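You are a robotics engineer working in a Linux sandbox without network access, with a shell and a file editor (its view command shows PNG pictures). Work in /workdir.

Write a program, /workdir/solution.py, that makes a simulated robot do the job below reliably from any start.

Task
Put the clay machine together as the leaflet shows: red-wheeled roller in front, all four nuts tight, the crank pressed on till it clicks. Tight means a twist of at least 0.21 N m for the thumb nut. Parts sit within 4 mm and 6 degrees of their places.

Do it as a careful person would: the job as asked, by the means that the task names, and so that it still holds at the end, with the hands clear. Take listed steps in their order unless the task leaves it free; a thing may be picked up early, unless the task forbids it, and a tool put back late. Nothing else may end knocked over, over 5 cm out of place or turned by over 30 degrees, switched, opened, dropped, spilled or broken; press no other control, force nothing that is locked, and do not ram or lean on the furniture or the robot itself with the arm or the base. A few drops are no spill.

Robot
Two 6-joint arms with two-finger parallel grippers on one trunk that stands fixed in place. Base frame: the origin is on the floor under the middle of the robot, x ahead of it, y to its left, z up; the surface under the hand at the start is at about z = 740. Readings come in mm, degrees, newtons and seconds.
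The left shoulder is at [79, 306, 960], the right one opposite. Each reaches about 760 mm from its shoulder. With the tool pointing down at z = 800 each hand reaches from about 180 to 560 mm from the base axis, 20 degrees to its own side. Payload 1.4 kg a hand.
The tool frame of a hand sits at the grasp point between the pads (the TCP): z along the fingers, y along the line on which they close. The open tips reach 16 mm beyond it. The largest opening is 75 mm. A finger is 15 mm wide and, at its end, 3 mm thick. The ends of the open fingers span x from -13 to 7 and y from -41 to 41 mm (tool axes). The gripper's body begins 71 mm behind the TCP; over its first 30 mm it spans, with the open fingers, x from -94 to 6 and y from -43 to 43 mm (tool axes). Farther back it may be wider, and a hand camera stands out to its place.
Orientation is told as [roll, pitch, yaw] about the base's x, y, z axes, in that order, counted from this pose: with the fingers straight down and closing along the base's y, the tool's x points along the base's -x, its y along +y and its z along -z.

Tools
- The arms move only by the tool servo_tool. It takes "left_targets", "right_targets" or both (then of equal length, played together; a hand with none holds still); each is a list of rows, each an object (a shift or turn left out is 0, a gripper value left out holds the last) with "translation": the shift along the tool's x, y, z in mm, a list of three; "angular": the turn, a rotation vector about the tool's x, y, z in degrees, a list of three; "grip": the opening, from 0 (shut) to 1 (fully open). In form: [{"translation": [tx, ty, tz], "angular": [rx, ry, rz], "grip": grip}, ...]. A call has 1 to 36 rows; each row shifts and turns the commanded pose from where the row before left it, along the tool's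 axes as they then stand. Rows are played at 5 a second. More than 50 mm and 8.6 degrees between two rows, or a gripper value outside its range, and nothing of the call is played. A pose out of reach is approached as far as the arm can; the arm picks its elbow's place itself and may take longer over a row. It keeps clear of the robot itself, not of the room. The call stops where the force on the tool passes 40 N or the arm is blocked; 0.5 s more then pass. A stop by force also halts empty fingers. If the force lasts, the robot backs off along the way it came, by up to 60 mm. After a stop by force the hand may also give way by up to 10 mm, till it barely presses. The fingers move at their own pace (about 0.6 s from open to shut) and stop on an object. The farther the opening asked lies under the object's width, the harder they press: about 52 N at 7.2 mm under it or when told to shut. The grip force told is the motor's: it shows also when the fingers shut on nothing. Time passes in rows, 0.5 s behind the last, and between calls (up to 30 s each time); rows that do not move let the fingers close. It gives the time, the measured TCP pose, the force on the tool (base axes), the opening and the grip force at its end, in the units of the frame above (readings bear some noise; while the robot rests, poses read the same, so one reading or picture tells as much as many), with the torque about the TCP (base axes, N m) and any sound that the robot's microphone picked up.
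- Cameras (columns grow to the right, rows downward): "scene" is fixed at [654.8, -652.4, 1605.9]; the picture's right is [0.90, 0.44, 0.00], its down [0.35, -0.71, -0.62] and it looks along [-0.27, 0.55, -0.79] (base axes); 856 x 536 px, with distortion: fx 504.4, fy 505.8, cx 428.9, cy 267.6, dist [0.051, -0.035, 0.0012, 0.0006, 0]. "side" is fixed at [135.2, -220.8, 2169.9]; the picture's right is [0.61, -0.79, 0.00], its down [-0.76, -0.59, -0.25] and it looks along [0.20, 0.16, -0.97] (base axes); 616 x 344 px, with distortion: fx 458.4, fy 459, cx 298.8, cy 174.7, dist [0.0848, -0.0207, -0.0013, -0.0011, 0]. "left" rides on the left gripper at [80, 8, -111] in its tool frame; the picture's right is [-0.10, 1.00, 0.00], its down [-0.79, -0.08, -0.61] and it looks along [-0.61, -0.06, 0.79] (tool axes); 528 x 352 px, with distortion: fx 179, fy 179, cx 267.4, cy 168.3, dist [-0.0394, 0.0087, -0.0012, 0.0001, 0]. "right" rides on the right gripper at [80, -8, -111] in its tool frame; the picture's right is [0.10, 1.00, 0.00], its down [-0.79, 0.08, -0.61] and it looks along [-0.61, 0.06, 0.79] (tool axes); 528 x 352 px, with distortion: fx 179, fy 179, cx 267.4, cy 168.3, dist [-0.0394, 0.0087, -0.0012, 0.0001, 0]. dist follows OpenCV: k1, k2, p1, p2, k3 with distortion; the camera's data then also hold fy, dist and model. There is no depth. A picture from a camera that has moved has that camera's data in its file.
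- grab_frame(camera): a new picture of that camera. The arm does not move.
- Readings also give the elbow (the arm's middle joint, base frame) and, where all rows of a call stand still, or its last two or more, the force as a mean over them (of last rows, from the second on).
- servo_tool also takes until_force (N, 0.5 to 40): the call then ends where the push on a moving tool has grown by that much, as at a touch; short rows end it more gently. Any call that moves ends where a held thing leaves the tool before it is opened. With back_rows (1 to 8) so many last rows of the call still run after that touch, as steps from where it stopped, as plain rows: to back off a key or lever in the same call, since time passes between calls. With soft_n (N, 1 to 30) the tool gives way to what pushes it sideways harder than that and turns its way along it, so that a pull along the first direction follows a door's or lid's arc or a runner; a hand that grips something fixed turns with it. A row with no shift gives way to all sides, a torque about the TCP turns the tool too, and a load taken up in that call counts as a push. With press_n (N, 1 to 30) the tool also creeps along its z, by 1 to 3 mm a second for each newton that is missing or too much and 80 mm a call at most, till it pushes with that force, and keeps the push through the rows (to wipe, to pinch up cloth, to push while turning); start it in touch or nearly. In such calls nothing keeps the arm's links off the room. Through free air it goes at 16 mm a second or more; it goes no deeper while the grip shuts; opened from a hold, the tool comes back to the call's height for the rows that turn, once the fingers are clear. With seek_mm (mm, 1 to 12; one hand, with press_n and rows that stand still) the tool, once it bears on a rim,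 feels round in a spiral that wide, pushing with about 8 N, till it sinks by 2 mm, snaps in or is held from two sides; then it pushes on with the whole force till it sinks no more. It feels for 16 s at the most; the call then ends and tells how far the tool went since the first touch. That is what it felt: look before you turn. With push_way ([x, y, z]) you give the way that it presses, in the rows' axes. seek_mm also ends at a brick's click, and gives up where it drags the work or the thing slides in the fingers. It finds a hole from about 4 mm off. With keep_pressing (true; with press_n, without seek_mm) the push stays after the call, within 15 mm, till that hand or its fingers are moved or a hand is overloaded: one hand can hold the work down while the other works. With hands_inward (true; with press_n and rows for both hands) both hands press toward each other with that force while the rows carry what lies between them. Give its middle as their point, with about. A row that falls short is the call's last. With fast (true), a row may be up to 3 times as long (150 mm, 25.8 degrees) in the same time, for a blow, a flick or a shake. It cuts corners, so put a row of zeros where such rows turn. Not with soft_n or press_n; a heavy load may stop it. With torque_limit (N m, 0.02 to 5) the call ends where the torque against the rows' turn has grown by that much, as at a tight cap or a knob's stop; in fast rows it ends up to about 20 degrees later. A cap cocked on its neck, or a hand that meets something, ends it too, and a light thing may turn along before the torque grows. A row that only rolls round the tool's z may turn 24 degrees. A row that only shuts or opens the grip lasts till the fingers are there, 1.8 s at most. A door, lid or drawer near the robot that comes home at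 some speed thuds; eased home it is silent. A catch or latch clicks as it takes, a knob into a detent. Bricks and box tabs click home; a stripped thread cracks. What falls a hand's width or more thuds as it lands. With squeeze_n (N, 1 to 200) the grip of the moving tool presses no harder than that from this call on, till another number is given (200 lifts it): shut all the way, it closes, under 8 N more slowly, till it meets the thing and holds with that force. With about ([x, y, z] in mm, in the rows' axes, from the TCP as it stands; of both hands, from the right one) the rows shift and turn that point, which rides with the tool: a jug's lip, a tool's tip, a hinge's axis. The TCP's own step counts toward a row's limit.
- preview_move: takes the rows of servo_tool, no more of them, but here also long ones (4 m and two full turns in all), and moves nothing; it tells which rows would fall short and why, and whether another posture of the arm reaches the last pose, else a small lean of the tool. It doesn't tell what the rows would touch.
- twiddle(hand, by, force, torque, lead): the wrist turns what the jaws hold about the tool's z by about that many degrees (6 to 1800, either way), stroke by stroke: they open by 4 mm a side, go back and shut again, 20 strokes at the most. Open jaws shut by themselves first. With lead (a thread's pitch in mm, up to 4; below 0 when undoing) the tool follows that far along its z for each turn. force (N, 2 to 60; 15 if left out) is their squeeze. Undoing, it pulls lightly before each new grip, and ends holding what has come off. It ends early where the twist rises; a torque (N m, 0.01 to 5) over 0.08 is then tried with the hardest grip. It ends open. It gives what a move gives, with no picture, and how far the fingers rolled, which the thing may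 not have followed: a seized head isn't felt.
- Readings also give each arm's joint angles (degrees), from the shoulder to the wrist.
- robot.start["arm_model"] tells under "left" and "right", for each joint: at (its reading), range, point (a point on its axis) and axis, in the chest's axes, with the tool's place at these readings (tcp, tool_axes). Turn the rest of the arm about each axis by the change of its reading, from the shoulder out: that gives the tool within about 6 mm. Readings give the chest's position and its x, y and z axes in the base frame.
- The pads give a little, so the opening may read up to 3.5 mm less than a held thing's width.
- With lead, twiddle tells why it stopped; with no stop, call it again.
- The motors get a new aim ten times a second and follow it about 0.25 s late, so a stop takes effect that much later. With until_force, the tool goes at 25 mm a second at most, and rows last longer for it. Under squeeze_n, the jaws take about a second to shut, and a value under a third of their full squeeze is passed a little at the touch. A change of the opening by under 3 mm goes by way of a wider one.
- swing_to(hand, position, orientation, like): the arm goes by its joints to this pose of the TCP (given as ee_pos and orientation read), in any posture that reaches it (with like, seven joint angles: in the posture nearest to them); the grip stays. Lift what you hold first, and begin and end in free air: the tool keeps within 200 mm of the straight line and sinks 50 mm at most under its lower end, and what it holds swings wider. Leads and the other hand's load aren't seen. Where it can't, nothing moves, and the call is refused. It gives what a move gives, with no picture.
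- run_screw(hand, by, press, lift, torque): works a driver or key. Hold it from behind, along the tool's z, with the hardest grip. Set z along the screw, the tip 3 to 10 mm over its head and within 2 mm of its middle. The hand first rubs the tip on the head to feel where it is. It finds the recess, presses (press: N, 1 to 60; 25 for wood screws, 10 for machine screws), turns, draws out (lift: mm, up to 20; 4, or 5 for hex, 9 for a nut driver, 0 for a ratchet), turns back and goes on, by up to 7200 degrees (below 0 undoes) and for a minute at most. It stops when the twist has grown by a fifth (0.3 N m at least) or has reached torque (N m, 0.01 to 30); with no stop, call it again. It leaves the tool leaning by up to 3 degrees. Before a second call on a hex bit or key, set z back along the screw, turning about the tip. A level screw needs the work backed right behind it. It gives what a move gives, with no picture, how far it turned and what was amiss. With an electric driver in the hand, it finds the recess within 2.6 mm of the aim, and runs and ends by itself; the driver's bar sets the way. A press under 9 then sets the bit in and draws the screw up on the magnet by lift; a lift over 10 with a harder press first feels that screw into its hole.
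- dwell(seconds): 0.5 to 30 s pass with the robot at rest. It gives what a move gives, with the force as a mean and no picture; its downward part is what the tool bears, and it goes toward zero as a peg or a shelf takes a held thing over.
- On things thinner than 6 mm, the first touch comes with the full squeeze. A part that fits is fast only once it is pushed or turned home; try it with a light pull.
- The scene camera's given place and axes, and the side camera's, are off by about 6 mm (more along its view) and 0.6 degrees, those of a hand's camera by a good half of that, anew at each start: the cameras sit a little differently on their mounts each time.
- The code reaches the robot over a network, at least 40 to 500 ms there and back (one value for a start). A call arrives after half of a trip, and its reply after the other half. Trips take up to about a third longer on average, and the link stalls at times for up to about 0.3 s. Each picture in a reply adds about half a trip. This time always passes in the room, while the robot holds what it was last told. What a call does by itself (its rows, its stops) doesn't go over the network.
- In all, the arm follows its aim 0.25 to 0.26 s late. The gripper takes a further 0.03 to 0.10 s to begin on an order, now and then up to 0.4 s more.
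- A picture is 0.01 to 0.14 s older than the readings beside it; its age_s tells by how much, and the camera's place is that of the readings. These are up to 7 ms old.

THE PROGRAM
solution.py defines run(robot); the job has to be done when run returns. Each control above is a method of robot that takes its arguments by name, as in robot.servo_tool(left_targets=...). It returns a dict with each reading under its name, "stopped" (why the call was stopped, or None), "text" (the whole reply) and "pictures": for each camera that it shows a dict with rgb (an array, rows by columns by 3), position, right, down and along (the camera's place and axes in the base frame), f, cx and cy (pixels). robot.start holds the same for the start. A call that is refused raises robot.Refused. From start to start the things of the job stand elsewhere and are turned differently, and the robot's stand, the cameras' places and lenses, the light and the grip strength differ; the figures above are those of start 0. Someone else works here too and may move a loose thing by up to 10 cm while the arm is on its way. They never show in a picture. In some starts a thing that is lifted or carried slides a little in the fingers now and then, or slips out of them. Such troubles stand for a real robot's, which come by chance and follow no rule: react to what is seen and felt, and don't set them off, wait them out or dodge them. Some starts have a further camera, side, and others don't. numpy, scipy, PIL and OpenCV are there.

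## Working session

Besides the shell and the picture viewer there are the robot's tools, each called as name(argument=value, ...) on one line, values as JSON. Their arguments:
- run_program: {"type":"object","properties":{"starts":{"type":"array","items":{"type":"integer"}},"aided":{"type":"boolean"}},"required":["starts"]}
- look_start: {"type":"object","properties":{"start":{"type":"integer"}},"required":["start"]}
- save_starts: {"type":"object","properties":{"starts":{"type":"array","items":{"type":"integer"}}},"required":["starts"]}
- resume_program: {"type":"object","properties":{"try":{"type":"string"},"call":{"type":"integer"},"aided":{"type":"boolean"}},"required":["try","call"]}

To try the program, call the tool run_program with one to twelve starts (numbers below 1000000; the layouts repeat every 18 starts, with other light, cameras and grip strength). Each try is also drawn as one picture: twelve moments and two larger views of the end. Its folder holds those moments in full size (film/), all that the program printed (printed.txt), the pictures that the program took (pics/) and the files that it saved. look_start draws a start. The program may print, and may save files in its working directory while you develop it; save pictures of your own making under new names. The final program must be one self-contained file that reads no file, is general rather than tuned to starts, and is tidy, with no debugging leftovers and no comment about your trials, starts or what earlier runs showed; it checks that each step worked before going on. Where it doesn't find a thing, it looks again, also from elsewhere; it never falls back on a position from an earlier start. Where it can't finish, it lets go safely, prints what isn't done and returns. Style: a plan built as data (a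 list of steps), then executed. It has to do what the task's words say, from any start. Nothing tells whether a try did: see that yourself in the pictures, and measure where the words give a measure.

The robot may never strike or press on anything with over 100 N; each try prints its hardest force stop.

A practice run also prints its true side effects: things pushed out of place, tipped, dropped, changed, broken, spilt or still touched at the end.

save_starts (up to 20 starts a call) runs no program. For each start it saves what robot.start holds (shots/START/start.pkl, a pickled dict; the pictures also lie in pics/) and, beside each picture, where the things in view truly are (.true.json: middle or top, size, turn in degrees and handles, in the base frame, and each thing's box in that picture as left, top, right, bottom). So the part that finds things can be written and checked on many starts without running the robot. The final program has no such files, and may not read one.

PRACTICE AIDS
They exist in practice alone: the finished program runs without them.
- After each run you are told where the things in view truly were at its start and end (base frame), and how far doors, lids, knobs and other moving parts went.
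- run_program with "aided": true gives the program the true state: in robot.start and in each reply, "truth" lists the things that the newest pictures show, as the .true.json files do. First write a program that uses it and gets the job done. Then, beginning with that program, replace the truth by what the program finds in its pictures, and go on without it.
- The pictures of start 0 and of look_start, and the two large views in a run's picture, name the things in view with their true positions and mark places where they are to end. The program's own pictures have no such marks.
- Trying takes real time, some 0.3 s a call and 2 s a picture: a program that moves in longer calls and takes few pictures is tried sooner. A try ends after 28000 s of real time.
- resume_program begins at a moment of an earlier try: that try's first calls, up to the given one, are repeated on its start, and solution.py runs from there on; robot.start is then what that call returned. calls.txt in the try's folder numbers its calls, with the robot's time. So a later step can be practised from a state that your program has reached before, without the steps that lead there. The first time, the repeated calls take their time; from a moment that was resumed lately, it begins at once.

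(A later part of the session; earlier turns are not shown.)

```bash
cd /workdir; cat src/80_plan.py src/50_bench.py
```

```text
# ---------------------------------------------------------------- the plan

@dataclass
class Step:
    name: str
    action: object                # action(bench, step) does it, or raises a Setback
    kind: Kind = None
    seat: tuple = (0, 0, 0)       # the part's place in the machine's axes
    entry: float = 0.0            # how far from its seat it meets the machine
    start: object = onto_studs    # how it is started there
    perches: tuple = ()           # where else it may come to rest

    def place(self, bench):
        return bench.frame.place @ pose(self.seat)

    def way(self, bench, hand, grip):
        others = [thing for thing in bench.others() if thing.fitted or thing.kind.part is not self.kind]
        if self.kind is CRANK:
            return way_to_press(hand, grip, self.place(bench), others, self.entry + 12)
        return way_to_set(hand, self.kind, grip, self.place(bench), others, self.entry + 12)


def look_around(bench, step):
    bench.survey()


def look_over(bench, step):
    """Looks at the finished machine from several sides: each part that shows must be seen in its seat."""
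    parts = [thing for thing in bench.things if thing.kind in PARTS]
    shown, confirmed = set(), set()
    for hand, spot in product(bench.hands, BEARINGS):
        view = bench.look_at(hand, *spot)
        for part in parts:
            fit = bench.measure(hand, view, part)
            if fit.count > 40:
                shown.add(part)
            if fit.score > 0.38 and sits(inverse(part.place) @ view.camera @ fit.place, 5):
                confirmed.add(part)
            bench.robot.say("   over", part.kind.name, "%.2f" % fit.score, fit.count, six(inverse(part.place) @ view.camera @ fit.place))  # dev
        if confirmed >= set(parts):
            break
    if shown - confirmed:
        raise Failure("not seen in place: " + ", ".join(part.kind.name for part in shown - confirmed))


ON_A_RAIL = tuple(pose((6 * side, 0, 2.4), turn(EY, -5 * side)) for side in (-1, 1))
STUDS = {"rear left": (STUD_X, STUD_Y), "front left": (-STUD_X, STUD_Y),
         "rear right": (STUD_X, -STUD_Y), "front right": (-STUD_X, -STUD_Y)}

PLAN = [
    Step("find the frame and the parts", look_around),
    Step("set the crumb pan in", set_in, PAN, (0, 0, 8), 52, onto_rail, ON_A_RAIL),
    Step("set the left bearing block on", set_in, BLOCK, (0, STUD_Y, 60), 67),
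    Step("set the right bearing block on", set_in, BLOCK, (0, -STUD_Y, 60), 67),
    Step("lay the red-wheeled roller in front", set_in, DRIVE_ROLLER, (-13.5, 0, 72), 27, into_slots),
    Step("lay the blue-wheeled roller behind it", set_in, IDLE_ROLLER, (13.5, 0, 72), 27, into_slots),
    Step("set the drive cover on", set_in, COVER, (0, 103, 8), 80, into_bay),
    Step("set the left roller keeper on", set_in, KEEPER, (0, STUD_Y, 88.5), 38.5),
    Step("set the right roller keeper on", set_in, KEEPER, (0, -STUD_Y, 88.5), 38.5),
    Step("set the rear tie bar on", set_in, BAR, (STUD_X, 0, 99.5), 27.5),
    Step("set the front tie bar on", set_in, BAR, (-STUD_X, 0, 99.5), 27.5),
    *(Step(f"{verb} the {corner} nut", action, NUT, (*stud, 111.5), 15.5)
      for corner, stud in STUDS.items() for verb, action in (("start", start_nut), ("tighten", tighten))),
    Step("press the crank on", press_on, CRANK, (-13.5, -94, 72), 15),
    Step("let the crank hang straight down", hang_crank, HANDLE, (-13.5, -136, 22)),
    Step("look the machine over", look_over),
]


def carry_out(bench, step):
    """Does one step of the plan, trying again in another way after each setback."""
    bench.failed_trips, bench.phantoms = [], []
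    for _ in range(10):
        bench.trip = None
        try:
            free_hands(bench)
            return step.action(bench, step)
        except (Setback, bench.robot.Refused) as setback:
            print(f"{step.name}: {str(setback)[:100]}")
            bench.robot.say("SETBACK", step.name, setback)  # dev
            if bench.trip is not None:
                bench.failed_trips.append(bench.trip)
    raise Failure("too many setbacks")


def stand_clear(bench):
    """Puts down whatever is held and takes the hands away."""
    for _ in range(3):
        with suppress(Setback, bench.robot.Refused):
            free_hands(bench)
            bench.make_way()
            return


def run(robot):
    bench = Bench(robot)
    for index, step in enumerate(PLAN):
        robot.checkpoint(str(index), (bench, index))  # dev
        try:
            carry_out(bench, step)
        except Failure as failure:
            print(f"Stopped: {failure}. Not done: " + "; ".join(left.name for left in PLAN[index:]))
            break
    else:
        print("The clay machine is put together.")
    robot.checkpoint("end", (bench, index))  # dev
    stand_clear(bench)
    bench.overview()  # dev
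# ---------------------------------------------------------------- keeping track of the table

# Where a hand looks: a point in the machine's axes, then the hand's swing, pitch and distance.
BEARINGS = [((0, 10, 50), 0, 20, 205), ((0, 10, 50), 65, 15, 170), ((0, 10, 50), -60, 20, 170)]
LOOKOUTS = [((x, side * y, 0), 0, pitch, 215) for side in (1, -1) for x, y, pitch in ((0, 260, 0), (-160, 200, -5))]
REACH = 760


class Bench:
    """The two hands, and what they know about the things on the table."""

    def __init__(self, robot):
        self.robot = robot
        self.hands = [Hand(robot, side) for side in ("left", "right")]
        self.fixed, self.things, self.phantoms, self.failed_trips = {}, [], [], []
        self.frame = self.ground = self.trip = None
        self.upset = set()    # the kinds of which a part may have fallen over

    def survey(self):
        """Finds the frame, shows it to the hands from several sides, and finds the loose parts."""
        views = self.find_frame()
        self.things = [self.frame, Thing(LEAFLET, leaflet_in(views, self.frame.place), True)]
        views = [view.forget() for view in views]
        self.hands = [hand for hand in self.hands if hand.distance(self.frame.place[:3, 3]) < REACH]
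        for hand in self.hands:
            spots = BEARINGS + [spot for spot in LOOKOUTS if self.nearest_hand(spot[0]) is hand]
            views += [self.look_at(hand, *spot).forget() for spot in spots]
        shift = sum(hand.calibration.stand()[:3, 3] for hand in self.hands) / (len(self.hands) + 1)
        self.things.append(Thing(SHOULDERS, shifted(self.hands[0].linkage.chest, shift), True))
        self.search(PARTS, views)
        self.ground = ConvexHull(np.vstack([thing.points()[:, :2] for thing in self.things if thing.kind in (FRAME, *PARTS)]))
        rollers = [thing.place for thing in self.things if thing.kind in ROLLERS]
        if rollers:
            self.things.append(Thing(ROLLER_REST, flat_pose(*np.mean(rollers, 0)[:2, 3], TABLE, yaw_of(rollers[0])), True))

    def overview(self):
        """New pictures from the cameras that are fixed in the room."""
        views = {name: View(self.robot.grab_frame(camera=name)["pictures"][name]) for name in self.fixed}
        for name, view in views.items():
            view.camera = self.fixed[name]
        return views

    def find_frame(self):
        """Places the frame, and lines the fixed cameras up with it; gives their pictures."""
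        views = [(name, View(picture)) for name, picture in self.robot.start["pictures"].items() if name not in ("left", "right")]
        self.fixed = {name: view.camera for name, view in views}
        for hand in self.hands:
            hand.park()
        views += self.overview().items()
        found = [(score, name, place) for name, view in views for score, place in frames_in(view)]
        for hand, heading in product(self.hands, (-30, 0, 35)):
            if not found:
                self.make_way(hand)
                hand.travel(hand.calibration.tool(np.r_[-heading * np.sign(hand.linkage.points[0, 1]), hand.parked[1:]]))
                found = [(score, hand.side, place) for score, place in frames_in(hand.look())]
        if not found:
            raise Setback("the machine's frame is nowhere to be seen")
        found.sort(key=lambda sighting: -sighting[0])
        self.robot.note(frames=found)  # dev
        self.frame = Thing(FRAME, found[0][2], True)
        for name in self.fixed:
            agreeing = [place for _, camera, place in found if camera == name and self.frame.distance(place) < 60]
            if agreeing:
                self.fixed[name] = self.frame.place @ inverse(agreeing[0]) @ self.fixed[name]
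        for name, view in views:
            view.camera = self.fixed[name]
        return [view for _, view in views]

    def others(self, *things):
        """All that stands or lies, but for the given things."""
        return [other for other in self.things if other not in things and all(other is not hand.load for hand in self.hands)]

    def nearest_hand(self, point):
        return min(self.hands, key=lambda hand: hand.distance(carry(self.frame.place, point)))

    def make_way(self, hand=None):
        """Takes the other hand out of the way of this one."""
        for other in self.hands:
            if other is not hand and abs(other.drive.angles - other.parked)[0] > 3:
                other.park()

    def screens(self, hand, view, *things):
        """What may hide things from a camera, as shapes with their places in the camera's axes."""
        back = inverse(view.camera)
        near = [(other.kind.shape, back @ other.place) for other in self.others(*things)
                if other.kind.part in (FRAME, *PARTS) and other.distance(things[0].place) < 200]
        return near + ([] if hand.load in (None, *things) else [(hand.load.kind.shape, hand.mount @ hand.held)])

    def refit(self, hand, view, shape, place, screens, sigma):
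        """Fits a shape near the place where it is believed to be; sigma is how far it may have moved."""
        guess = inverse(view.camera) @ place
        doubt = hand.calibration.doubt(hand.drive.angles, hand.drive.slack, inverse(hand.mount) @ guess)
        doubt = 4 * doubt + np.diag(sigma ** 2)
        reach = 1.5 * np.degrees(np.sqrt(np.diag(doubt)[:3].max()) / np.linalg.norm(guess[:3, 3]))
        roll = 1.5 * np.degrees(np.sqrt(doubt[5, 5]))
        starts = [guess, *(sweep(view, shape, guess, min(reach, 12), min(roll, 9), screens) if reach > 1.2 else [])]
        return max((fit_shape(view, shape, guess, doubt, screens, start) for start in starts), key=lambda fit: fit.support)

    def learn(self, hand, view, fit, place, loose=0):
        hand.calibration.learn(hand.drive.angles, hand.drive.slack, inverse(hand.mount) @ fit.place,
                               fit.covariance + loose, place)
        view.camera = hand.tool() @ inverse(hand.mount)

    def observe(self, hand):
        """Takes a picture; where it shows the machine well, that tells where the hand truly is."""
        view = hand.look()
        snug = [thing for thing in self.others() if thing.fitted and thing.kind in (FRAME, BLOCK, KEEPER, BAR)]
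        machine = Assembly((thing.kind.shape, inverse(self.frame.place) @ thing.place) for thing in snug)
        fit = self.refit(hand, view, machine, self.frame.place, self.screens(hand, view, *snug), spread(1, 0.3))
        before = hand.tool()  # dev
        if fit.score > 0.42 and fit.count > 80:
            self.learn(hand, view, fit, self.frame.place)
        view.tints = tints_of(view, self.frame.place)
        self.robot.note(frame=(fit.score, fit.count), camera=view.camera, mount=hand.mount, moved=as_six(inverse(before) @ hand.tool()))  # dev
        return view

    def lookout(self, hand, point, swing, pitch, distance):
        """The pose from which a hand sees a point (machine axes), swung sideways and pitched forward."""
        point = carry(self.frame.place, point)
        toward = point - hand.linkage.points[0]
        heading = np.degrees(np.arctan2(toward[1], toward[0]))
        return hand.within_reach(tool_pose(point, heading + swing, pitch) @ pose((-15, 0, -distance)))

    def look_at(self, hand, *bearing):
        self.make_way(hand)
        hand.travel(self.lookout(hand, *bearing))
        return self.observe(hand)

    def missing(self):
        """How many parts of each kind are not accounted for."""
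        counts = {kind: kind.count - sum(thing.kind.part is kind for thing in self.things) for kind in PARTS}
        return {kind: count for kind, count in counts.items() if count > 0}

    def lying(self, kind, place):
        """The place at which a part lies level there; a roller lies lower when it is off its rest."""
        off_rest = kind in ROLLERS and any(thing.kind is ROLLER_REST and thing.distance(levelled(place, TABLE)) > 40
                                           for thing in self.things)
        return levelled(place, TABLE + (WHEEL_RADIUS if off_rest else kind.rest))

    def sightings(self, view, near=None):
        """What a picture seems to show of the parts that are not accounted for, all over the table or near a place."""
        area, reach = (self.frame.place @ pose((-20, 0, 0)), (290, 540)) if near is None else (levelled(near, TABLE), (130, 130))
        view.tints = tints_of(view, self.frame.place)
        kinds = [kind for part in self.missing() for kind in ways_to_lie(part) if kind is part or part in self.upset]
        found = [(merit, thing) for merit, thing in parts_in(view, kinds, area, reach, self.others())
                 if any(hand.distance(thing.middle()) < REACH for hand in self.hands)]
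        view.forget()
        return [(merit * 0.7 ** sum(alike(thing, phantom) for phantom in self.phantoms), thing) for merit, thing in found]

    def take_stock(self, sightings, least=0.3):
        """Accounts for missing parts by the sightings that are convincing enough."""
        wanted, known = self.missing(), [thing for thing in self.others() if thing.kind.part in PARTS]
        fresh = [(merit, thing) for merit, thing in sightings
                 if thing.kind.part in wanted and not any(thing.overlaps(other, -3) for other in known)]
        for thing in agree_on(fresh, wanted, least):
            thing.place = self.lying(thing.kind, thing.place)
            thing.unsure = thing.kind.part in self.upset and len(ways_to_lie(thing.kind.part)) > 1
            self.things.append(thing)
        self.robot.note(stock=[(t.kind.name, t.place, t.merit) for t in self.things if t.kind.part in wanted and not t.fitted])  # dev

    def lose(self, thing, view, upset=True):
        """Gives up the belief in a thing's place, and looks in a picture whether it lies nearby."""
        self.upset |= {thing.kind.part} if upset else set()
        self.things.remove(thing)
        self.phantoms.append(thing)
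        self.take_stock(self.sightings(view, thing.place))

    def further_views(self):
        """Pictures that are taken as they are needed: of where a part was lost, then of the whole table."""
        self.make_way()
        yield from self.overview().values()
        lost = [(carry(inverse(self.frame.place), thing.place[:3, 3]) * (1, 1, 0), 0, 0, 215) for thing in self.phantoms[-1:]]
        for swing, (point, _, pitch, distance) in product((0, 40), lost + LOOKOUTS):
            yield self.look_at(self.nearest_hand(point), point, swing, pitch, distance)

    def search(self, kinds, views=()):
        """Looks from one place after another until all parts of these kinds are found; faint sightings count last."""
        sightings, further = [found for view in views for found in self.sightings(view)], self.further_views()
        self.take_stock(sightings)
        while any(kind in kinds for kind in self.missing()):
            view = next(further, None)
            if view is None:
                self.take_stock(sightings, 0.13)
                return self.upset.update(self.missing())
            sightings += self.sightings(view)
            self.take_stock(sightings)

    def look_afresh(self):
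        """Forgets where the loose parts were thought to lie, and finds them all anew."""
        self.things = [thing for thing in self.things if thing.fitted]
        self.search(PARTS, list(islice(self.further_views(), len(self.fixed) + len(LOOKOUTS))))

    def look_closely(self, thing, swing):
        """Takes a picture of a loose part from as near as there is room; gives the hand and the picture."""
        point = carry(inverse(self.frame.place), thing.middle()) * (1, 1, 0)
        hand, least = self.nearest_hand(point), thing.kind.part.rest + thing.kind.part.shape.high[2] + 30

        def roomy(distance):
            tool = self.lookout(hand, point, swing, 15, distance)
            return clearance(carry(tool, gripper_points(round(hand.drive.width))), self.others()) > 20

        return hand, self.look_at(hand, point, swing, 15, next(filter(roomy, np.arange(least, 200, 20)), 200))

    def examine(self, thing):
        """Sees from two sides which way up a part lies that may have fallen."""
        part = thing.kind.part
        guesses = [Thing(kind, lying_around(kind, thing.middle(), yaw_of(thing.place) + yaw)) for kind in ways_to_lie(part)
                   for yaw in np.arange(0, 360 / len(kind.turns), 30 if part is NUT else 90)]
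        merits = np.zeros(len(guesses))
        for swing, sigma in ((-35, spread([9, 9, 1], [1, 1, 10])), (35, spread([3, 3, 1], [1, 1, 4]))):
            hand, view = self.look_closely(thing, swing)
            screens = self.screens(hand, view, thing)
            self.robot.note(examine=(thing.kind.name, thing.place))  # dev
            for index, guess in enumerate(guesses):
                fit = self.refit(hand, view, guess.kind.shape, guess.place, screens, sigma)
                guess.place = self.lying(guess.kind, view.camera @ fit.place)
                merits[index] += (fit.score - 0.33) * fit.count * paint_share(view, fit.place, *guess.kind.paint)
        self.robot.say("   examine", *["%s %.1f;" % (guesses[i].kind.name, merits[i]) for i in np.argsort(-merits)[:4]])  # dev
        if merits.max() < 3:
            self.lose(thing, view)
            raise Setback(f"the {part.name} is not where it seemed to be")
        best = guesses[merits.argmax()]
        thing.kind, thing.place, thing.unsure = best.kind, best.place, False

    def locate(self, hand, view, thing, sigma):
        """Finds a lying part again in a picture; tells whether it is there, or None where its place is hidden."""
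        kind, screens = thing.kind, self.screens(hand, view, thing)
        fit = self.refit(hand, view, kind.shape, thing.place, screens, sigma)
        if kind is COVER:
            reverse = self.refit(hand, view, kind.shape, thing.place @ flat_pose(0, 0, 0, 180), screens, sigma)
            self.robot.note(reverse=(fit.support, reverse.support))  # dev
            fit = reverse if reverse.support > 1.1 * fit.support else fit
        size = (kind.shape.high - kind.shape.low)[:2]
        if size.max() > 80 and fit.count:
            steps = np.outer(span(size.max() / 2, 6), np.eye(3)[size.argmax()])
            slid = max((fit_shape(view, kind.shape, fit.place @ pose(step), spread(3, 1), screens) for step in steps),
                       key=lambda fit: fit.support)
            self.robot.note(slid=(fit.support, slid.support, as_six(inverse(fit.place) @ slid.place)))  # dev
            fit = slid if slid.support > 1.08 * fit.support and slid.score > fit.score else fit
        self.robot.note(part=(kind.name, fit.score, fit.count, view.camera @ fit.place), paint=paint_share(view, fit.place, *kind.paint))  # dev
        hidden = hidden_share(view.camera[:3, 3], thing, self.others(thing))
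        self.robot.note(hidden=hidden)  # dev
        if fit.score + 0.15 * paint_share(view, fit.place, *kind.paint) < 0.47 + 0.2 * hidden or fit.count < 25:
            return None if hidden > 0.4 or fit.count < 25 else False
        if kind.gauge is not kind.shape:
            fit = fit_shape(view, kind.gauge, fit.place, spread([3, 3, 3], [2, 2, 2]), screens)
        level = np.diag(spread([99, 99, 0.4], [0.3, 0.3, 60]) ** 2)
        self.learn(hand, view, fit, self.lying(kind, view.camera @ fit.place), level)
        lying = inverse(view.camera) @ self.lying(kind, view.camera @ fit.place)
        fit = fit_shape(view, kind.gauge, lying, spread([4, 4, 0.5], [0.3, 0.3, 2]), screens, fit.place, (1.2, 0.7))
        thing.place = self.lying(kind, view.camera @ fit.place)
        return True

    def check_load(self, hand, view):
        """Sees how the part sits between the pads, where it may have slid or swung."""
        shape, expected = hand.load.kind.gauge, hand.mount @ hand.grasped
        down = unit(-hand.tool()[2, :3] * (1, 0, 1))
        pads = pose(rotation=np.c_[np.cross(EY, down), EY, down])
        within = inverse(hand.grasped) @ pads
        turned = np.kron(np.eye(2), within[:3, :3])
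        turned[:3, 3:] = np.cross(np.eye(3), within[:3, 3]) @ within[:3, :3]
        rock = 2.5 if hand.grip.width > WIDE else 0.6
        firm, loose = (turned @ np.diag(sigma ** 2) @ turned.T
                       for sigma in (spread([0.6, 0.3, 0.6], [rock, 0.5, rock]), spread([3, 0.4, 4], [rock, 7, 2.5])))

        def slide(x, z, swing=0, skew=0):
            return hand.mount @ pads @ pose((x, 0, z), turn(EY, swing) @ turn(EZ, skew)) @ inverse(within)

        def merit(fit):
            drift = as_six(inverse(slide(0, 2)) @ fit.place)
            return fit.support - drift @ np.linalg.solve(loose, drift)

        fit = fit_shape(view, shape, expected, firm, widths=(2, 1.2, 0.7))
        starts = [*lattice([0], (0, 5, 10), (0, -8, 8)), *lattice((-4, 4), (-3, 4)), *lattice([0], (0, 5), [0], (-3, 3))]
        slid = max((fit_shape(view, shape, slide(0, 2), loose, start=slide(*start)) for start in starts), key=merit)
        before = fit  # dev
        if slid.score > 0.35 and merit(slid) > 1.2 * fit.support + 3:
            fit, hand.grasped = slid, inverse(hand.mount) @ slid.place
        hand.held = inverse(hand.mount) @ fit.place
        self.robot.note(load=(hand.load.kind.name, fit.score, fit.count, hand.held, as_six(inverse(expected) @ fit.place), fit is slid, (before.support, slid.support), as_six(inverse(expected) @ slid.place)))  # dev
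        return fit.score > 0.25

    def measure(self, hand, view, thing, perches=()):
        """Fits a part at its seat in the machine, and at the perches (part's axes) where it may have got stuck."""
        guess, screens = inverse(view.camera) @ thing.place, self.screens(hand, view, thing)
        fits = [fit_shape(view, thing.kind.gauge, guess @ perch, spread([1.5, 1.5, 5], [2, 2, 1.5]), screens)
                for perch in (np.eye(4), *perches)]
        favour = 0.9 if thing.kind is PAN else 1.15
        return max(fits, key=lambda fit: fit.support * (favour if fit is fits[0] else 1))

    def inspect(self, hand, thing, perches):
        """How a part that was let go lies against its seat; looks from other sides if it is not seen at once."""
        point = carry(inverse(self.frame.place), thing.place[:3, 3])
        for swing in (None, 40, -40):
            view = self.observe(hand) if swing is None else self.look_at(hand, point, swing, 15, 130)
            fit = self.measure(hand, view, thing, perches)
            offset = inverse(thing.place) @ view.camera @ fit.place
            self.robot.note(part=(thing.kind.name, fit.score, fit.count, view.camera @ fit.place), seen=as_six(offset))  # dev
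            if fit.score > 0.42:
                return offset
        self.lose(thing, view)
        raise Setback(f"the {thing.kind.name} is not in the machine")
```

```bash
cd /workdir; cat src/22_drive.py src/25_shapes.py src/27_parts.py src/40_hand.py
```

```text
# ---------------------------------------------------------------- moving the joints

STIFFNESS = np.array([80, 80, 80, 12, 10, 10]) * 1000.0


def read_pose(reply, side):
    rotation = Rotation.from_euler("xyz", reply[side + "_orientation"], degrees=True).as_matrix()
    return pose(reply[side + "_ee_pos"], rotation * [-1, 1, -1])


def eased(count):
    share = np.linspace(0, 1, count + 1)[1:]
    return share * share * (3 - 2 * share)


class Drive:
    """Moves one arm through joint angles, leading each joint by the lag that friction and load cause."""

    def __init__(self, robot, side):
        self.robot, self.side = robot, side
        self.linkage = Linkage(robot.start, side)
        self.lag = np.array([0.4, 1.55, 0.85, 0.85, 0.9, 0.95])
        self.sag = np.zeros(6)
        self.weight = 0.0
        self.adrift = False
        self.heard = ""
        self.slack = np.zeros(6)
        self.aim = self.angles = self.linkage.solve(read_pose(robot.start, side))
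        self.read(robot.start)

    def read(self, reply):
        before, self.reply = self.angles, reply
        self.angles = self.linkage.solve(read_pose(reply, self.side))
        self.slack = np.clip(self.slack + (self.angles - before) / 0.2, -1, 1)
        self.width = reply[self.side + "_width"]
        self.torque = np.array(reply[self.side + "_ft_torque"])
        self.heard += str(reply.get("heard") or "")

    def rows_to(self, aim):
        """The rows that lead from the present aim to the next."""
        count = 1
        while True:
            poses = self.linkage.forward(np.linspace(self.aim, aim, count + 1))
            steps = as_six(np.linalg.inv(poses[:-1]) @ poses[1:])
            shifts, turns = steps[:, :3], np.degrees(steps[:, 3:])
            if np.linalg.norm(shifts, axis=1).max() < 49 and np.linalg.norm(turns, axis=1).max() < 8.5:
                self.aim = aim
                return [{"translation": s.tolist(), "angular": t.tolist()} for s, t in zip(shifts, turns)]
            count += 1

    def send(self, aims, openings=None, **options):
        """Plays the aims, with the openings (mm) that are given by index; tells whether all were played."""
        waiting = list(enumerate(aims))
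        while waiting:
            rows = []
            while waiting and len(rows) < 33:
                index, aim = waiting.pop(0)
                rows += self.rows_to(aim)
                if openings and index in openings:
                    rows[-1]["grip"] = float(np.clip(openings[index] / 75, 0, 1))
            self.read(self.robot.servo_tool(**{self.side + "_targets": rows}, **options))
            if self.reply["stopped"] or any("out of reach" in key for key in self.reply):
                self.adrift = True
                return False
        return True

    def relax(self, openings=None, anyway=False):
        """Takes the aim back to where the arm is, so that it stops pressing."""
        self.send([self.aim if self.adrift else self.resting(self.angles)] * 2, openings)
        self.anchor(anyway)

    def anchor(self, anyway=False):
        """Commands the present pose outright, so that the aim is known again.

        That is needed after a call that was cut short, and now and then anyway, since the sum of many rows creeps.
        """
        if self.adrift or anyway:
            self.aim, self.adrift = self.angles if self.adrift else self.aim, False
            tool = self.linkage.forward(self.resting(self.angles))
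            orientation = Rotation.from_matrix(tool[:3, :3] * [-1, 1, -1]).as_euler("xyz", degrees=True)
            with suppress(self.robot.Refused):
                self.read(self.robot.swing_to(hand=self.side, position=tool[:3, 3].tolist(), orientation=orientation.tolist(),
                                              like=self.reply[self.side + "_joint angles"]))
                self.aim = self.linkage.solve(tool)

    def yielding(self, angles, force):
        """How far, in degrees, the aims must lead the joints for the tool to push with a force."""
        return np.degrees(np.asarray(force) @ self.linkage.jacobian(angles)[:3] / STIFFNESS)

    def resting(self, angles):
        return angles + self.sag + self.yielding(angles, self.weight * EZ)

    def leading(self, path, start):
        """Aims for a path of joint angles, and the way in which each joint moves last."""
        aims, ways, turned = [], np.zeros(6), start
        for angles in path:
            moves = abs(angles - turned) > 0.12 * (ways * (angles - turned) <= 0)
            ways = np.where(moves, np.sign(angles - turned), ways)
            turned = np.where(moves, angles, turned)
            aims.append(self.resting(angles) + ways * self.lag)
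        return aims, ways

    def follow(self, path, opening=None, free=True):
        """Takes the joints along a path. In free air, what they miss by corrects the next lead."""
        self.anchor()
        aims, ways = self.leading(path, self.angles)
        done = self.send([*aims, aims[-1], self.resting(path[-1])], None if opening is None else {0: opening})
        if done and free and path[-1][2] > 40:
            miss = np.clip(path[-1] - self.angles, -0.8, 0.8) * abs(ways)
            self.sag = np.clip(self.sag + 0.25 * miss, -3, 3)
            self.lag = np.clip(self.lag + 0.1 * miss * ways, 0.1, 2.5)
        return done
# ---------------------------------------------------------------- the gripper and the machine's parts
# Machine axes: x away from the robot, y to its left, z up, from the table midway between the studs.

TABLE = 740.0
STUD_X, STUD_Y, STUD_TOP, WALL_TOP, PLATE_TOP = 37.0, 75.0, 127.0, 60.0, 9.0

# Cross-sections of a finger in tool axes: z, far x, near x, thickness.
FINGER = np.array([(16, 4.5, 5.4, 1.4), (13.5, -5.4, 6.5, 2.4), (10, -9.1, 6.5, 3.2), (6, -12.7, 6.5, 3.9),
                   (-1, -18.5, 6.5, 5.1), (-9.5, -23.6, 6.5, 6.6), (-14, -26.4, 6.5, 7.8), (-22, -31.5, 6.5, 11.2),
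                   (-31, -38, 6.5, 15), (-42, -45, 6.5, 19.6), (-52, -50, 6.5, 23.6), (-70, -60, 6.5, 26)])
WRIST = lattice(span(60, 20), span(60, 20), np.arange(-260, -140, 20))


def finger_outline(width):
    """The edges of both fingers that the hand's camera sees against the background."""
    z, far, near, thickness = FINGER.T
    shape = Shape()
    for side in (-1, 1):
        shape.line(np.c_[near, side * (width / 2 + thickness), z][:11])
        shape.line(np.c_[far, np.full(len(z), side * width / 2), z][:8])
    return shape.finish()


def finger_sections(width, side):
    return np.array([[(far, side * width / 2, z), (near, side * width / 2, z),
                      (near, side * (width / 2 + thickness), z), (far, side * (width / 2 + thickness), z)]
                     for z, far, near, thickness in FINGER])


@cache
def gripper_points(width):
    """Points on the fingers, the gripper's body and its camera, in tool axes."""
    fingers = []
    for z in np.r_[16, np.arange(13.5, -70, -6)]:
        far, near, thickness = (np.interp(-z, -FINGER[:, 0], column) for column in FINGER.T[1:])
        faces = np.outer((-1, 1), (width / 2, width / 2 + thickness)).ravel()
        fingers.append(lattice(np.linspace(far, near, 2 + int((near - far) / 7)), faces, [z]))
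    body = lattice(span(50, 7.5) - 44, span(43, 7.5), [-71])
    heel = lattice([-94], span(46, 8), (-85, -101, -120, -140))
    back = lattice((-69, -44, -19, 6), (-50, 50), (-101, -140))
    stalk = lattice(np.linspace(14, 70, 9), span(20, 7), [-125])
    camera = lattice(span(13, 7) + 88, span(21, 7), (-110, -135))
    return np.vstack([*fingers, body, heel, back, stalk, camera])


def frame_shape():
    shape = Shape().box((-54.8, 54.8), (-88.8, 126.8), (2, PLATE_TOP))
    for side in (-1, 1):
        shape.box((-47.3, 47.3), (side * STUD_Y - 8.5, side * STUD_Y + 8.5), (PLATE_TOP, WALL_TOP))
        shape.box((side * 27.9, side * 31.2), (8.5 - STUD_Y, STUD_Y - 8.5), (PLATE_TOP, 11))
        shape.box((side * 33.4, side * 36.9), (STUD_Y + 8.5, 123.9), (PLATE_TOP, 10.5))
        for row in (-1, 1):
            shape.rod(2, WALL_TOP, STUD_TOP, (row * STUD_X, side * STUD_Y), 3.85)
    return shape.box((-33.4, 33.4), (120.4, 123.9), (PLATE_TOP, 10.5)).finish()


def block_shape():
    shape = Shape().box((-47, 47), (-9, 9), (0, 7))
    shape.prism(1, -9, 9, [(7, -8.8), (21.8, -8.8), (28, -6.1), (28, 6.1), (21.8, 8.8), (7, 8.8)])
    for side in (-1, 1):
        outline = [(7, 18.2), (21.8, 18.2), (28, 20.9), (28, 47), (7, 47)]
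        shape.prism(1, -9, 9, [(z, side * x) for z, x in outline[::side]])
        shape.ring(2, 0, (side * STUD_X, 0), 4.55).ring(2, 28, (side * STUD_X, 0), 4.55)
    return shape.finish()


def keeper_shape():
    shape = Shape().box((-46.9, 46.9), (-8.85, 8.85), (0, 11))
    for side in (-1, 1):
        shape.box((side * 10.5, side * 16.5), (-7.5, 7.5), (-12, 0))
        shape.ring(2, 0, (side * STUD_X, 0), 4.55).ring(2, 11, (side * STUD_X, 0), 4.55)
    return shape.finish()


def bar_shape():
    shape = Shape().box((-8.9, 8.9), (-86, 86), (0, 12))
    return shape.ring(2, 12, (0, -STUD_Y), 4.7).ring(2, 12, (0, STUD_Y), 4.7).finish()


def nut_shape():
    shape = Shape().rod(2, 6, 16, (0, 0), 13.65).rod(2, 0, 6, (0, 0), 9)
    return shape.ring(2, 0, (0, 0), 3.9).ring(2, 16, (0, 0), 3.9).finish()


def roller_shape(driven):
    shape = Shape().rod(1, -64.5, 64.5, (0, 0), 12.55).rod(1, 64.5, 90, (0, 0), 3.8).rod(1, 90, 103, (0, 0), 12.7)
    if driven:
        shape.rod(1, -94, -89.5, (0, 0), 6.3)
    return shape.rod(1, -109.5 if driven else -88, -64.5, (0, 0), 3.8).finish()


def pan_shape():
    shape = Shape().box((-26.3, 26.3), (-61.3, 61.3), (0, 1.2))
    for side in (-1, 1):
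        shape.box((side * 26.3, side * 27.5), (-58, 58), (0, 20)).box((-23, 23), (side * 61.3, side * 62.5), (0, 20))
    shape.finish()
    level = abs(shape.tangents[:, 2]) < 0.5
    shape.points, shape.tangents = shape.points[level], shape.tangents[level]
    return shape


def pan_rim():
    """The pan shines like a mirror; only the outline of its rim is sharp enough to measure by."""
    rim = [(22.5 * x + 5 * np.cos(angle), 57.5 * y + 5 * np.sin(angle), 20)
           for corner, (x, y) in enumerate(((1, 1), (-1, 1), (-1, -1), (1, -1)))
           for angle in np.radians(90 * corner + np.array([0, 45, 90]))]
    return Shape().line(np.array(rim + rim[:1])).finish()


def cover_shape():
    shape = Shape().box((-33, 33), (-16.5, 16.5), (82, 85)).box((-33, 33), (13.5, 16.5), (0, 82))
    for side in (-1, 1):
        shape.box((side * 30, side * 33), (-16.5, 13.5), (0, 82))
    return shape.box((-5.4, 5.4), (-8.7, 12.7), (85, 103)).finish()


def crank_shape():
    shape = Shape().rod(1, -25.8, 0, (0, 0), 10).rod(1, -57.6, -25.8, (0, 50), 9.5).rod(1, -25.8, -20.1, (0, 50), 7.8)
    return shape.box((0, 50), (-25.8, -20.1), (-7.8, 7.8)).ring(1, 0, (0, 0), 4.3).finish()


def leaflet_shape():
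    """The standing leaflet: the room that it takes up, and the outline of its face."""
    corners = np.array([(-96, -210, 0), (-96, 210, 0), (38, 210, 265), (38, -210, 265), (96, -210, 0), (96, 210, 0)])
    return Shape().hull(corners + (0.6, 0, 0)).line(corners[[0, 1, 2, 3, 0]]).finish()
@dataclass(eq=False)
class Kind:
    """One sort of part. Its axes are those that it has in the finished machine."""

    name: str
    shape: Shape
    count: int = 1
    rest: float = 0.0             # height of its origin while it lies ready
    top: float = 0.0              # height of the outline by which it is found
    paint: tuple = ("grey", ())   # its telling colour, and spots that have it
    turns: tuple = (0, 180)       # turns about the vertical after which it looks the same
    holds: tuple = ()             # ways to hold it while it is fitted
    makeshifts: tuple = ()        # further holds, good enough to bring it to a better spot
    opening: float = 24.0         # how much wider than the part the fingers come down
    lean: float = 0.0             # degrees by which it may be tilted across the jaws while it is set in
    weight: float = 0.5           # newtons
    gauge: Shape = None           # the edges to measure it by, if not all of them
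    part: "Kind" = None           # the part itself, if this is a way in which it lies after a fall
    tips: tuple = ()              # then the turns after which, let go, it comes to lie better

    def __post_init__(self):
        self.gauge, self.part = self.gauge or self.shape, self.part or self


def holds(spots, azimuths, width, skew=0):
    """Where the fingertips go, the tool's azimuth, the width there, and by how much the jaws may turn the part."""
    return tuple((tuple(spot), azimuth, width, skew) for spot in spots for azimuth in azimuths)


def crank_lying(side, part=None):
    """The crank with its arm along +x or -x; it can be pressed on whichever way up it lies."""
    return Kind("crank", crank_shape().turned(turn(EY, 90 - 90 * side)), rest=10, turns=(0,), opening=16, part=part,
                paint=("red", lattice((46 * side, 53 * side), (-34, -42, -50), [3])),
                holds=holds([(25 * side, -23, -6)], ALONG, 5.6, 15),
                makeshifts=holds([(0, -12, -7)], ACROSS, 20, 15) + holds([(50 * side, -42, -7)], ACROSS, 19, 15))


def fallen(part, how, axis, angle, ways_to_hold, tips, turns=(0,)):
    """A part that lies turned about one of its axes; tips are further turns about that axis."""
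    shape = part.shape.turned(turn(axis, angle))
    return Kind(f"{part.name} {how}", shape, rest=-shape.low[2], top=shape.high[2] - 3, turns=turns, holds=ways_to_hold,
                paint=(part.paint[0], shape.top_spots()), part=part, tips=tuple(turn(axis, tip) for tip in tips))


ALONG, ACROSS, ALL_ROUND = (0, 180), (-90, 90), tuple(range(0, 360, 15))
WHEEL, WHEEL_RADIUS = lattice((-5, 5), (94, 99), [4]), 12.7
FRAME = Kind("frame", frame_shape())
LEAFLET = Kind("leaflet", leaflet_shape())
ROLLER_REST = Kind("roller rest", Shape().box((-55, 55), (-55, 55), (0, 5)).finish())
SHOULDERS = Kind("robot's shoulders", Shape().box((-100, 160), (-432, 432), (-220, -110)).finish())
PAN = Kind("crumb pan", pan_shape(), top=20, paint=("grey", lattice((-15, 15), (-45, 0, 45), [20])),
           holds=holds([(0, y, 8) for y in (0, -20, 20)], ACROSS, 55), lean=12, gauge=pan_rim())
BLOCK = Kind("bearing block", block_shape(), 2, top=28, paint=("pale", lattice((-27, -3, 3, 27), (-4, 4), [28])),
             holds=holds([(0, 0, 4)], ALONG, 18, 45), makeshifts=holds(lattice((-35, 35), [0], [4]), ALONG, 18, 45))
DRIVE_ROLLER = Kind("drive roller", roller_shape(True), rest=20, paint=("red", WHEEL), turns=(0,),
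                    holds=holds([(0, 0, -8)], ACROSS, 26), lean=16, weight=2)
IDLE_ROLLER = Kind("idle roller", roller_shape(False), rest=20, paint=("blue", WHEEL), turns=(0,),
                   holds=holds([(0, 0, -7)], ACROSS, 26), lean=16, weight=2)
COVER = Kind("drive cover", cover_shape(), top=85, paint=("teal", lattice((-26, -16, 16, 26), (-8, 8), [85])), turns=(0,),
             holds=holds([(0, 2, 89.5)], ALONG, 21.4) + holds([(0, 2, 89.5)], ACROSS, 10.8, 24),
             makeshifts=holds(lattice((-20, 20), [0], [68]), ALONG, 33))
KEEPER = Kind("roller keeper", keeper_shape(), 2, rest=12, top=11, paint=("dark", lattice(span(26, 13), (-4, 4), [11])),
              holds=holds([(0, 0, 0)], ALONG, 18, 45), makeshifts=holds(lattice((-35, 35), [0], [-1]), ALONG, 18, 45))
BAR = Kind("tie bar", bar_shape(), 2, top=12, paint=("grey", lattice((-4, 4), span(60, 30), [12])),
           holds=holds([(0, y, 1.5) for y in (0, -25, 25)], ACROSS, 18, 35),
           makeshifts=holds(lattice([0], (-60, 60), [1.5]), ACROSS, 18, 35), lean=16)
NUT = Kind("thumb nut", nut_shape(), 4, top=16, paint=("brass", lattice((-6, 6), (-6, 6), [16])),
           turns=ALL_ROUND, holds=holds([(0, 0, 3)], (0,), 27.6))
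CRANK = crank_lying(1)
HANDLE = Kind("crank's handle", Shape().rod(1, -16, 16, (0, 0), 9.5).finish(), turns=(0,), opening=22,
              paint=("red", lattice([0], (-8, 0, 8), [9.5])), holds=holds([(0, -4, -7)], ACROSS, 19))
ROLLERS = DRIVE_ROLLER, IDLE_ROLLER
PARTS = PAN, BLOCK, DRIVE_ROLLER, IDLE_ROLLER, COVER, KEEPER, BAR, NUT, CRANK
FALLEN = (
    fallen(BLOCK, "on its side", EX, 90, holds(lattice((0, -33, 33), [-14], [4]), ALONG, 28, 36), [-67]),
    fallen(BLOCK, "upside down", EX, 180, holds([(0, 0, -12)], ALONG, 18, 45), [-50, 50], (0, 180)),
    fallen(KEEPER, "on its side", EX, 90, holds(lattice((-35, 35), [-5.5], [1]), ALONG, 11, 27), [-71]),
    fallen(KEEPER, "upside down", EX, 180, holds([(13.5, 0, 3)], ALONG, 15, 18) + holds([(13.5, 0, 3)], ACROSS, 6, 18),
           [-64, 64], (0, 180)),
    fallen(BAR, "on its side", EY, 90, holds(lattice([6], (0, -25, 25), [0]), ACROSS, 12, 36), [-52, 52]),
    fallen(NUT, "leaning", EY, 52, holds([(8.7, 0, -1)], ALONG, 27.6, 9), [-52]),
    fallen(NUT, "on its edge", EY, 90, holds([(11, 0, -7)], ALONG, 27.6, 9), [-72]),
    fallen(NUT, "upside down", EY, 180, holds([(0, 0, -13.5)], (0,), 27.6), [80], ALL_ROUND),
    fallen(COVER, "on its back", EX, -90, holds([(0, 97, -6)], ACROSS, 10.8, 18), [85]),
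    fallen(COVER, "on its face", EX, 90, holds([(0, -97, -2)], ACROSS, 10.8, 18), [-85]),
    fallen(COVER, "on its left side", EY, 90, holds([(97, 2, -4)], ALONG, 21.4, 9), [-85]),
    fallen(COVER, "on its right side", EY, -90, holds([(-97, 2, -4)], ALONG, 21.4, 9), [85]),
    crank_lying(-1, CRANK),
)


def ways_to_lie(part):
    return [kind for kind in PARTS + FALLEN if kind.part is part]


def lying_around(kind, middle, yaw):
    """The place of a part that lies on the table with its middle over a point."""
    return flat_pose(*middle[:2], TABLE + kind.rest, yaw) @ pose(-kind.shape.middle * (1, 1, 0))


@dataclass(eq=False)
class Thing:
    kind: Kind
    place: np.ndarray
    fitted: bool = False
    unsure: bool = False    # which way up it lies has yet to be seen from close by

    def middle(self):
        return carry(self.place, self.kind.shape.middle)

    def gap(self, points):
        return self.kind.shape.gap(carry(inverse(self.place), points))

    def distance(self, place):
        return np.linalg.norm(self.place[:3, 3] - place[:3, 3])

    def points(self):
        return carry(self.place, self.kind.shape.points)

    def overlaps(self, other, margin=-1.0):
        twice = self.kind.part is other.kind.part and np.linalg.norm(self.middle() - other.middle()) < 15
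        return twice or min(other.gap(self.points()), self.gap(other.points())) < margin
# ---------------------------------------------------------------- a hand with its camera

class Setback(Exception):
    """Something did not go as planned; the step may be tried again."""


class Failure(Exception):
    """The work cannot go on."""


def tool_pose(position, azimuth, pitch=0.0, roll=0.0):
    """The fingers point down, pitched forward toward the azimuth; roll tilts the line on which they close."""
    return pose(position, turn(EZ, azimuth) @ turn(EX, roll) @ turn(EY, -pitch) * [-1, 1, -1])


class Hand:
    """One arm, steered by where its tool truly is."""

    CRUISE = TABLE + 205
    RESERVE = np.array([2.5, 2.5, 7, 2.5, 5, 2.5])

    def __init__(self, robot, side):
        self.robot, self.side = robot, side
        self.drive = Drive(robot, side)
        self.linkage = self.drive.linkage
        self.calibration = Calibration(self.linkage, pose((500, 0, TABLE)))
        self.parked = np.array([-45, -12, 107, 69, 90, 0.0])
        self.load = self.grip = self.grasped = self.held = None
        view, outline = View(robot.start["pictures"][side]), finger_outline(self.drive.width)
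        guess = inverse(view.camera) @ read_pose(robot.start, side)
        fits = [fit_shape(view, outline, guess, spread(3, 0.4), start=s) for s in sweep(view, outline, guess, 3.5, 0)]
        self.mount = max(fits, key=lambda fit: fit.score, default=Fit(guess)).place

    def tool(self):
        return self.calibration.tool(self.drive.angles, self.drive.slack)

    def distance(self, point):
        """How far a point lies from the axis on which the whole arm turns."""
        return np.linalg.norm((point - self.linkage.points[0])[:2])

    def load_place(self):
        return self.tool() @ self.held

    def look(self):
        view = View(self.robot.grab_frame(camera=self.side)["pictures"][self.side])
        view.camera = self.tool() @ inverse(self.mount)
        view.mask_gripper(self.mount, self.drive.width)
        return view

    def room(self, tools):
        """The degrees that each joint has left at these poses, as it is read and as it truly stands."""
        low, high = self.linkage.limits.T + [[4, 4, 28, 4, 8, 4], [-98, -4, -25, -4, -8, -4]]
        angles = np.array([self.calibration.angles(tools), self.linkage.solve(inverse(self.calibration.stand()) @ tools)])
        return np.minimum(angles - low, high - angles).min(0)

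    def strain(self, tools):
        """How near its limits the arm is at these poses: zero at ease, a hundred where a joint's reserve is used up."""
        room = self.room(tools)
        cramped = 2 * np.maximum(1 - room / [32, 8, 20, 8, 8, 8], 0) ** 2
        return (cramped + 100 * np.maximum(-room / self.RESERVE, 0) ** 3).sum(-1)

    def within_reach(self, tool, shift=True):
        """The pose, tilted outward and, if it may shift, drawn in toward the shoulder as far as the arm needs."""
        inward = unit((self.linkage.points[0] - tool[:3, 3]) * [1, 1, 0])
        steps, tilts = lattice(np.arange(-60, 240, 5) if shift else [0], np.arange(0, 41, 2.5)).T
        rotations = Rotation.from_rotvec(np.outer(tilts, np.cross(EZ, inward)), degrees=True).as_matrix()
        choices = poses(tool[:3, 3] + np.outer(steps, inward), rotations @ tool[:3, :3])
        return choices[np.argmin(self.strain(choices) + abs(steps) / 25 + tilts / (8 if shift else 0.5))]

    def line(self, start, end, pace):
        """Joint angles that take the tool straight from pose to pose, at about pace millimetres a row."""
        first, last = self.calibration.angles(np.array([start, end]))
        count = max(np.linalg.norm(end[:3, 3] - start[:3, 3]) / pace, abs(last - first).max() / 6)
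        share = eased(int(count) + 3)[:, None]
        arc = self.calibration.tool(first + share * (last - first))
        straight = start[:3, 3] + share * (end[:3, 3] - start[:3, 3])
        allowed = np.minimum(self.room(arc), 0) - 1
        for bow in np.linspace(0, 1, 6):
            tools = poses(straight + bow * (arc[:, :3, 3] - straight), arc[:, :3, :3])
            if (self.room(tools) > allowed).all():
                break
        return self.calibration.angles(tools, np.clip((last - first) / 0.3, -1, 1))

    def curve(self, tools):
        """Joint angles for a close sequence of poses."""
        return self.calibration.angles(tools, np.clip(np.gradient(self.calibration.angles(tools), axis=0) / 0.1, -1, 1))

    def move(self, *targets, pace=10.0, opening=None, free=True):
        """Moves straight through the targets, as far as the arm can; tells whether it got there."""
        corners = [self.tool(), *targets]
        return self.drive.follow(np.vstack([self.line(a, b, pace) for a, b in zip(corners, corners[1:])]), opening, free)

    def glide(self, *targets, **manner):
        """Moves straight through targets that have to be reached."""
        if (self.room(np.array(targets)) < -self.RESERVE).any():
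            raise Setback(f"the {self.side} arm cannot reach there")
        if not self.move(*targets, **manner):
            raise Setback(f"the {self.side} arm was stopped ({self.drive.reply['stopped']})")

    def rise(self, height):
        """Draws the hand up, the first stretch quite straight."""
        tool = self.tool()
        self.move(self.within_reach(lifted(tool, 25), shift=False), self.within_reach(lifted(tool, height)), pace=8, free=False)

    def travel(self, target, opening=None):
        """Goes to a pose high over everything that stands on the table."""
        hanging = 0 if self.load is None else target[2, 3] - carry(target @ self.held, self.load.kind.shape.points)[:, 2].min()
        height = self.CRUISE + max(0, hanging - 35)
        corners = [self.within_reach(lifted(end, height - end[2, 3])) for end in (self.tool(), target)
                   if end[2, 3] < height - 15]
        self.drive.anchor(anyway=True)
        self.glide(*corners, target, pace=25, opening=opening)

    def park(self):
        self.travel(self.calibration.tool(self.parked))

    def jaws(self, opening):
        """Opens or shuts the fingers; gives the width at which they stand."""
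        self.drive.send([self.drive.aim] * 2, {0: opening})
        return self.drive.width

    @contextmanager
    def way_out(self, tool):
        """After a setback in a tight spot, the hand backs out to this pose with what it holds."""
        try:
            yield
        except Setback:
            self.move(tool, free=False)
            raise
```

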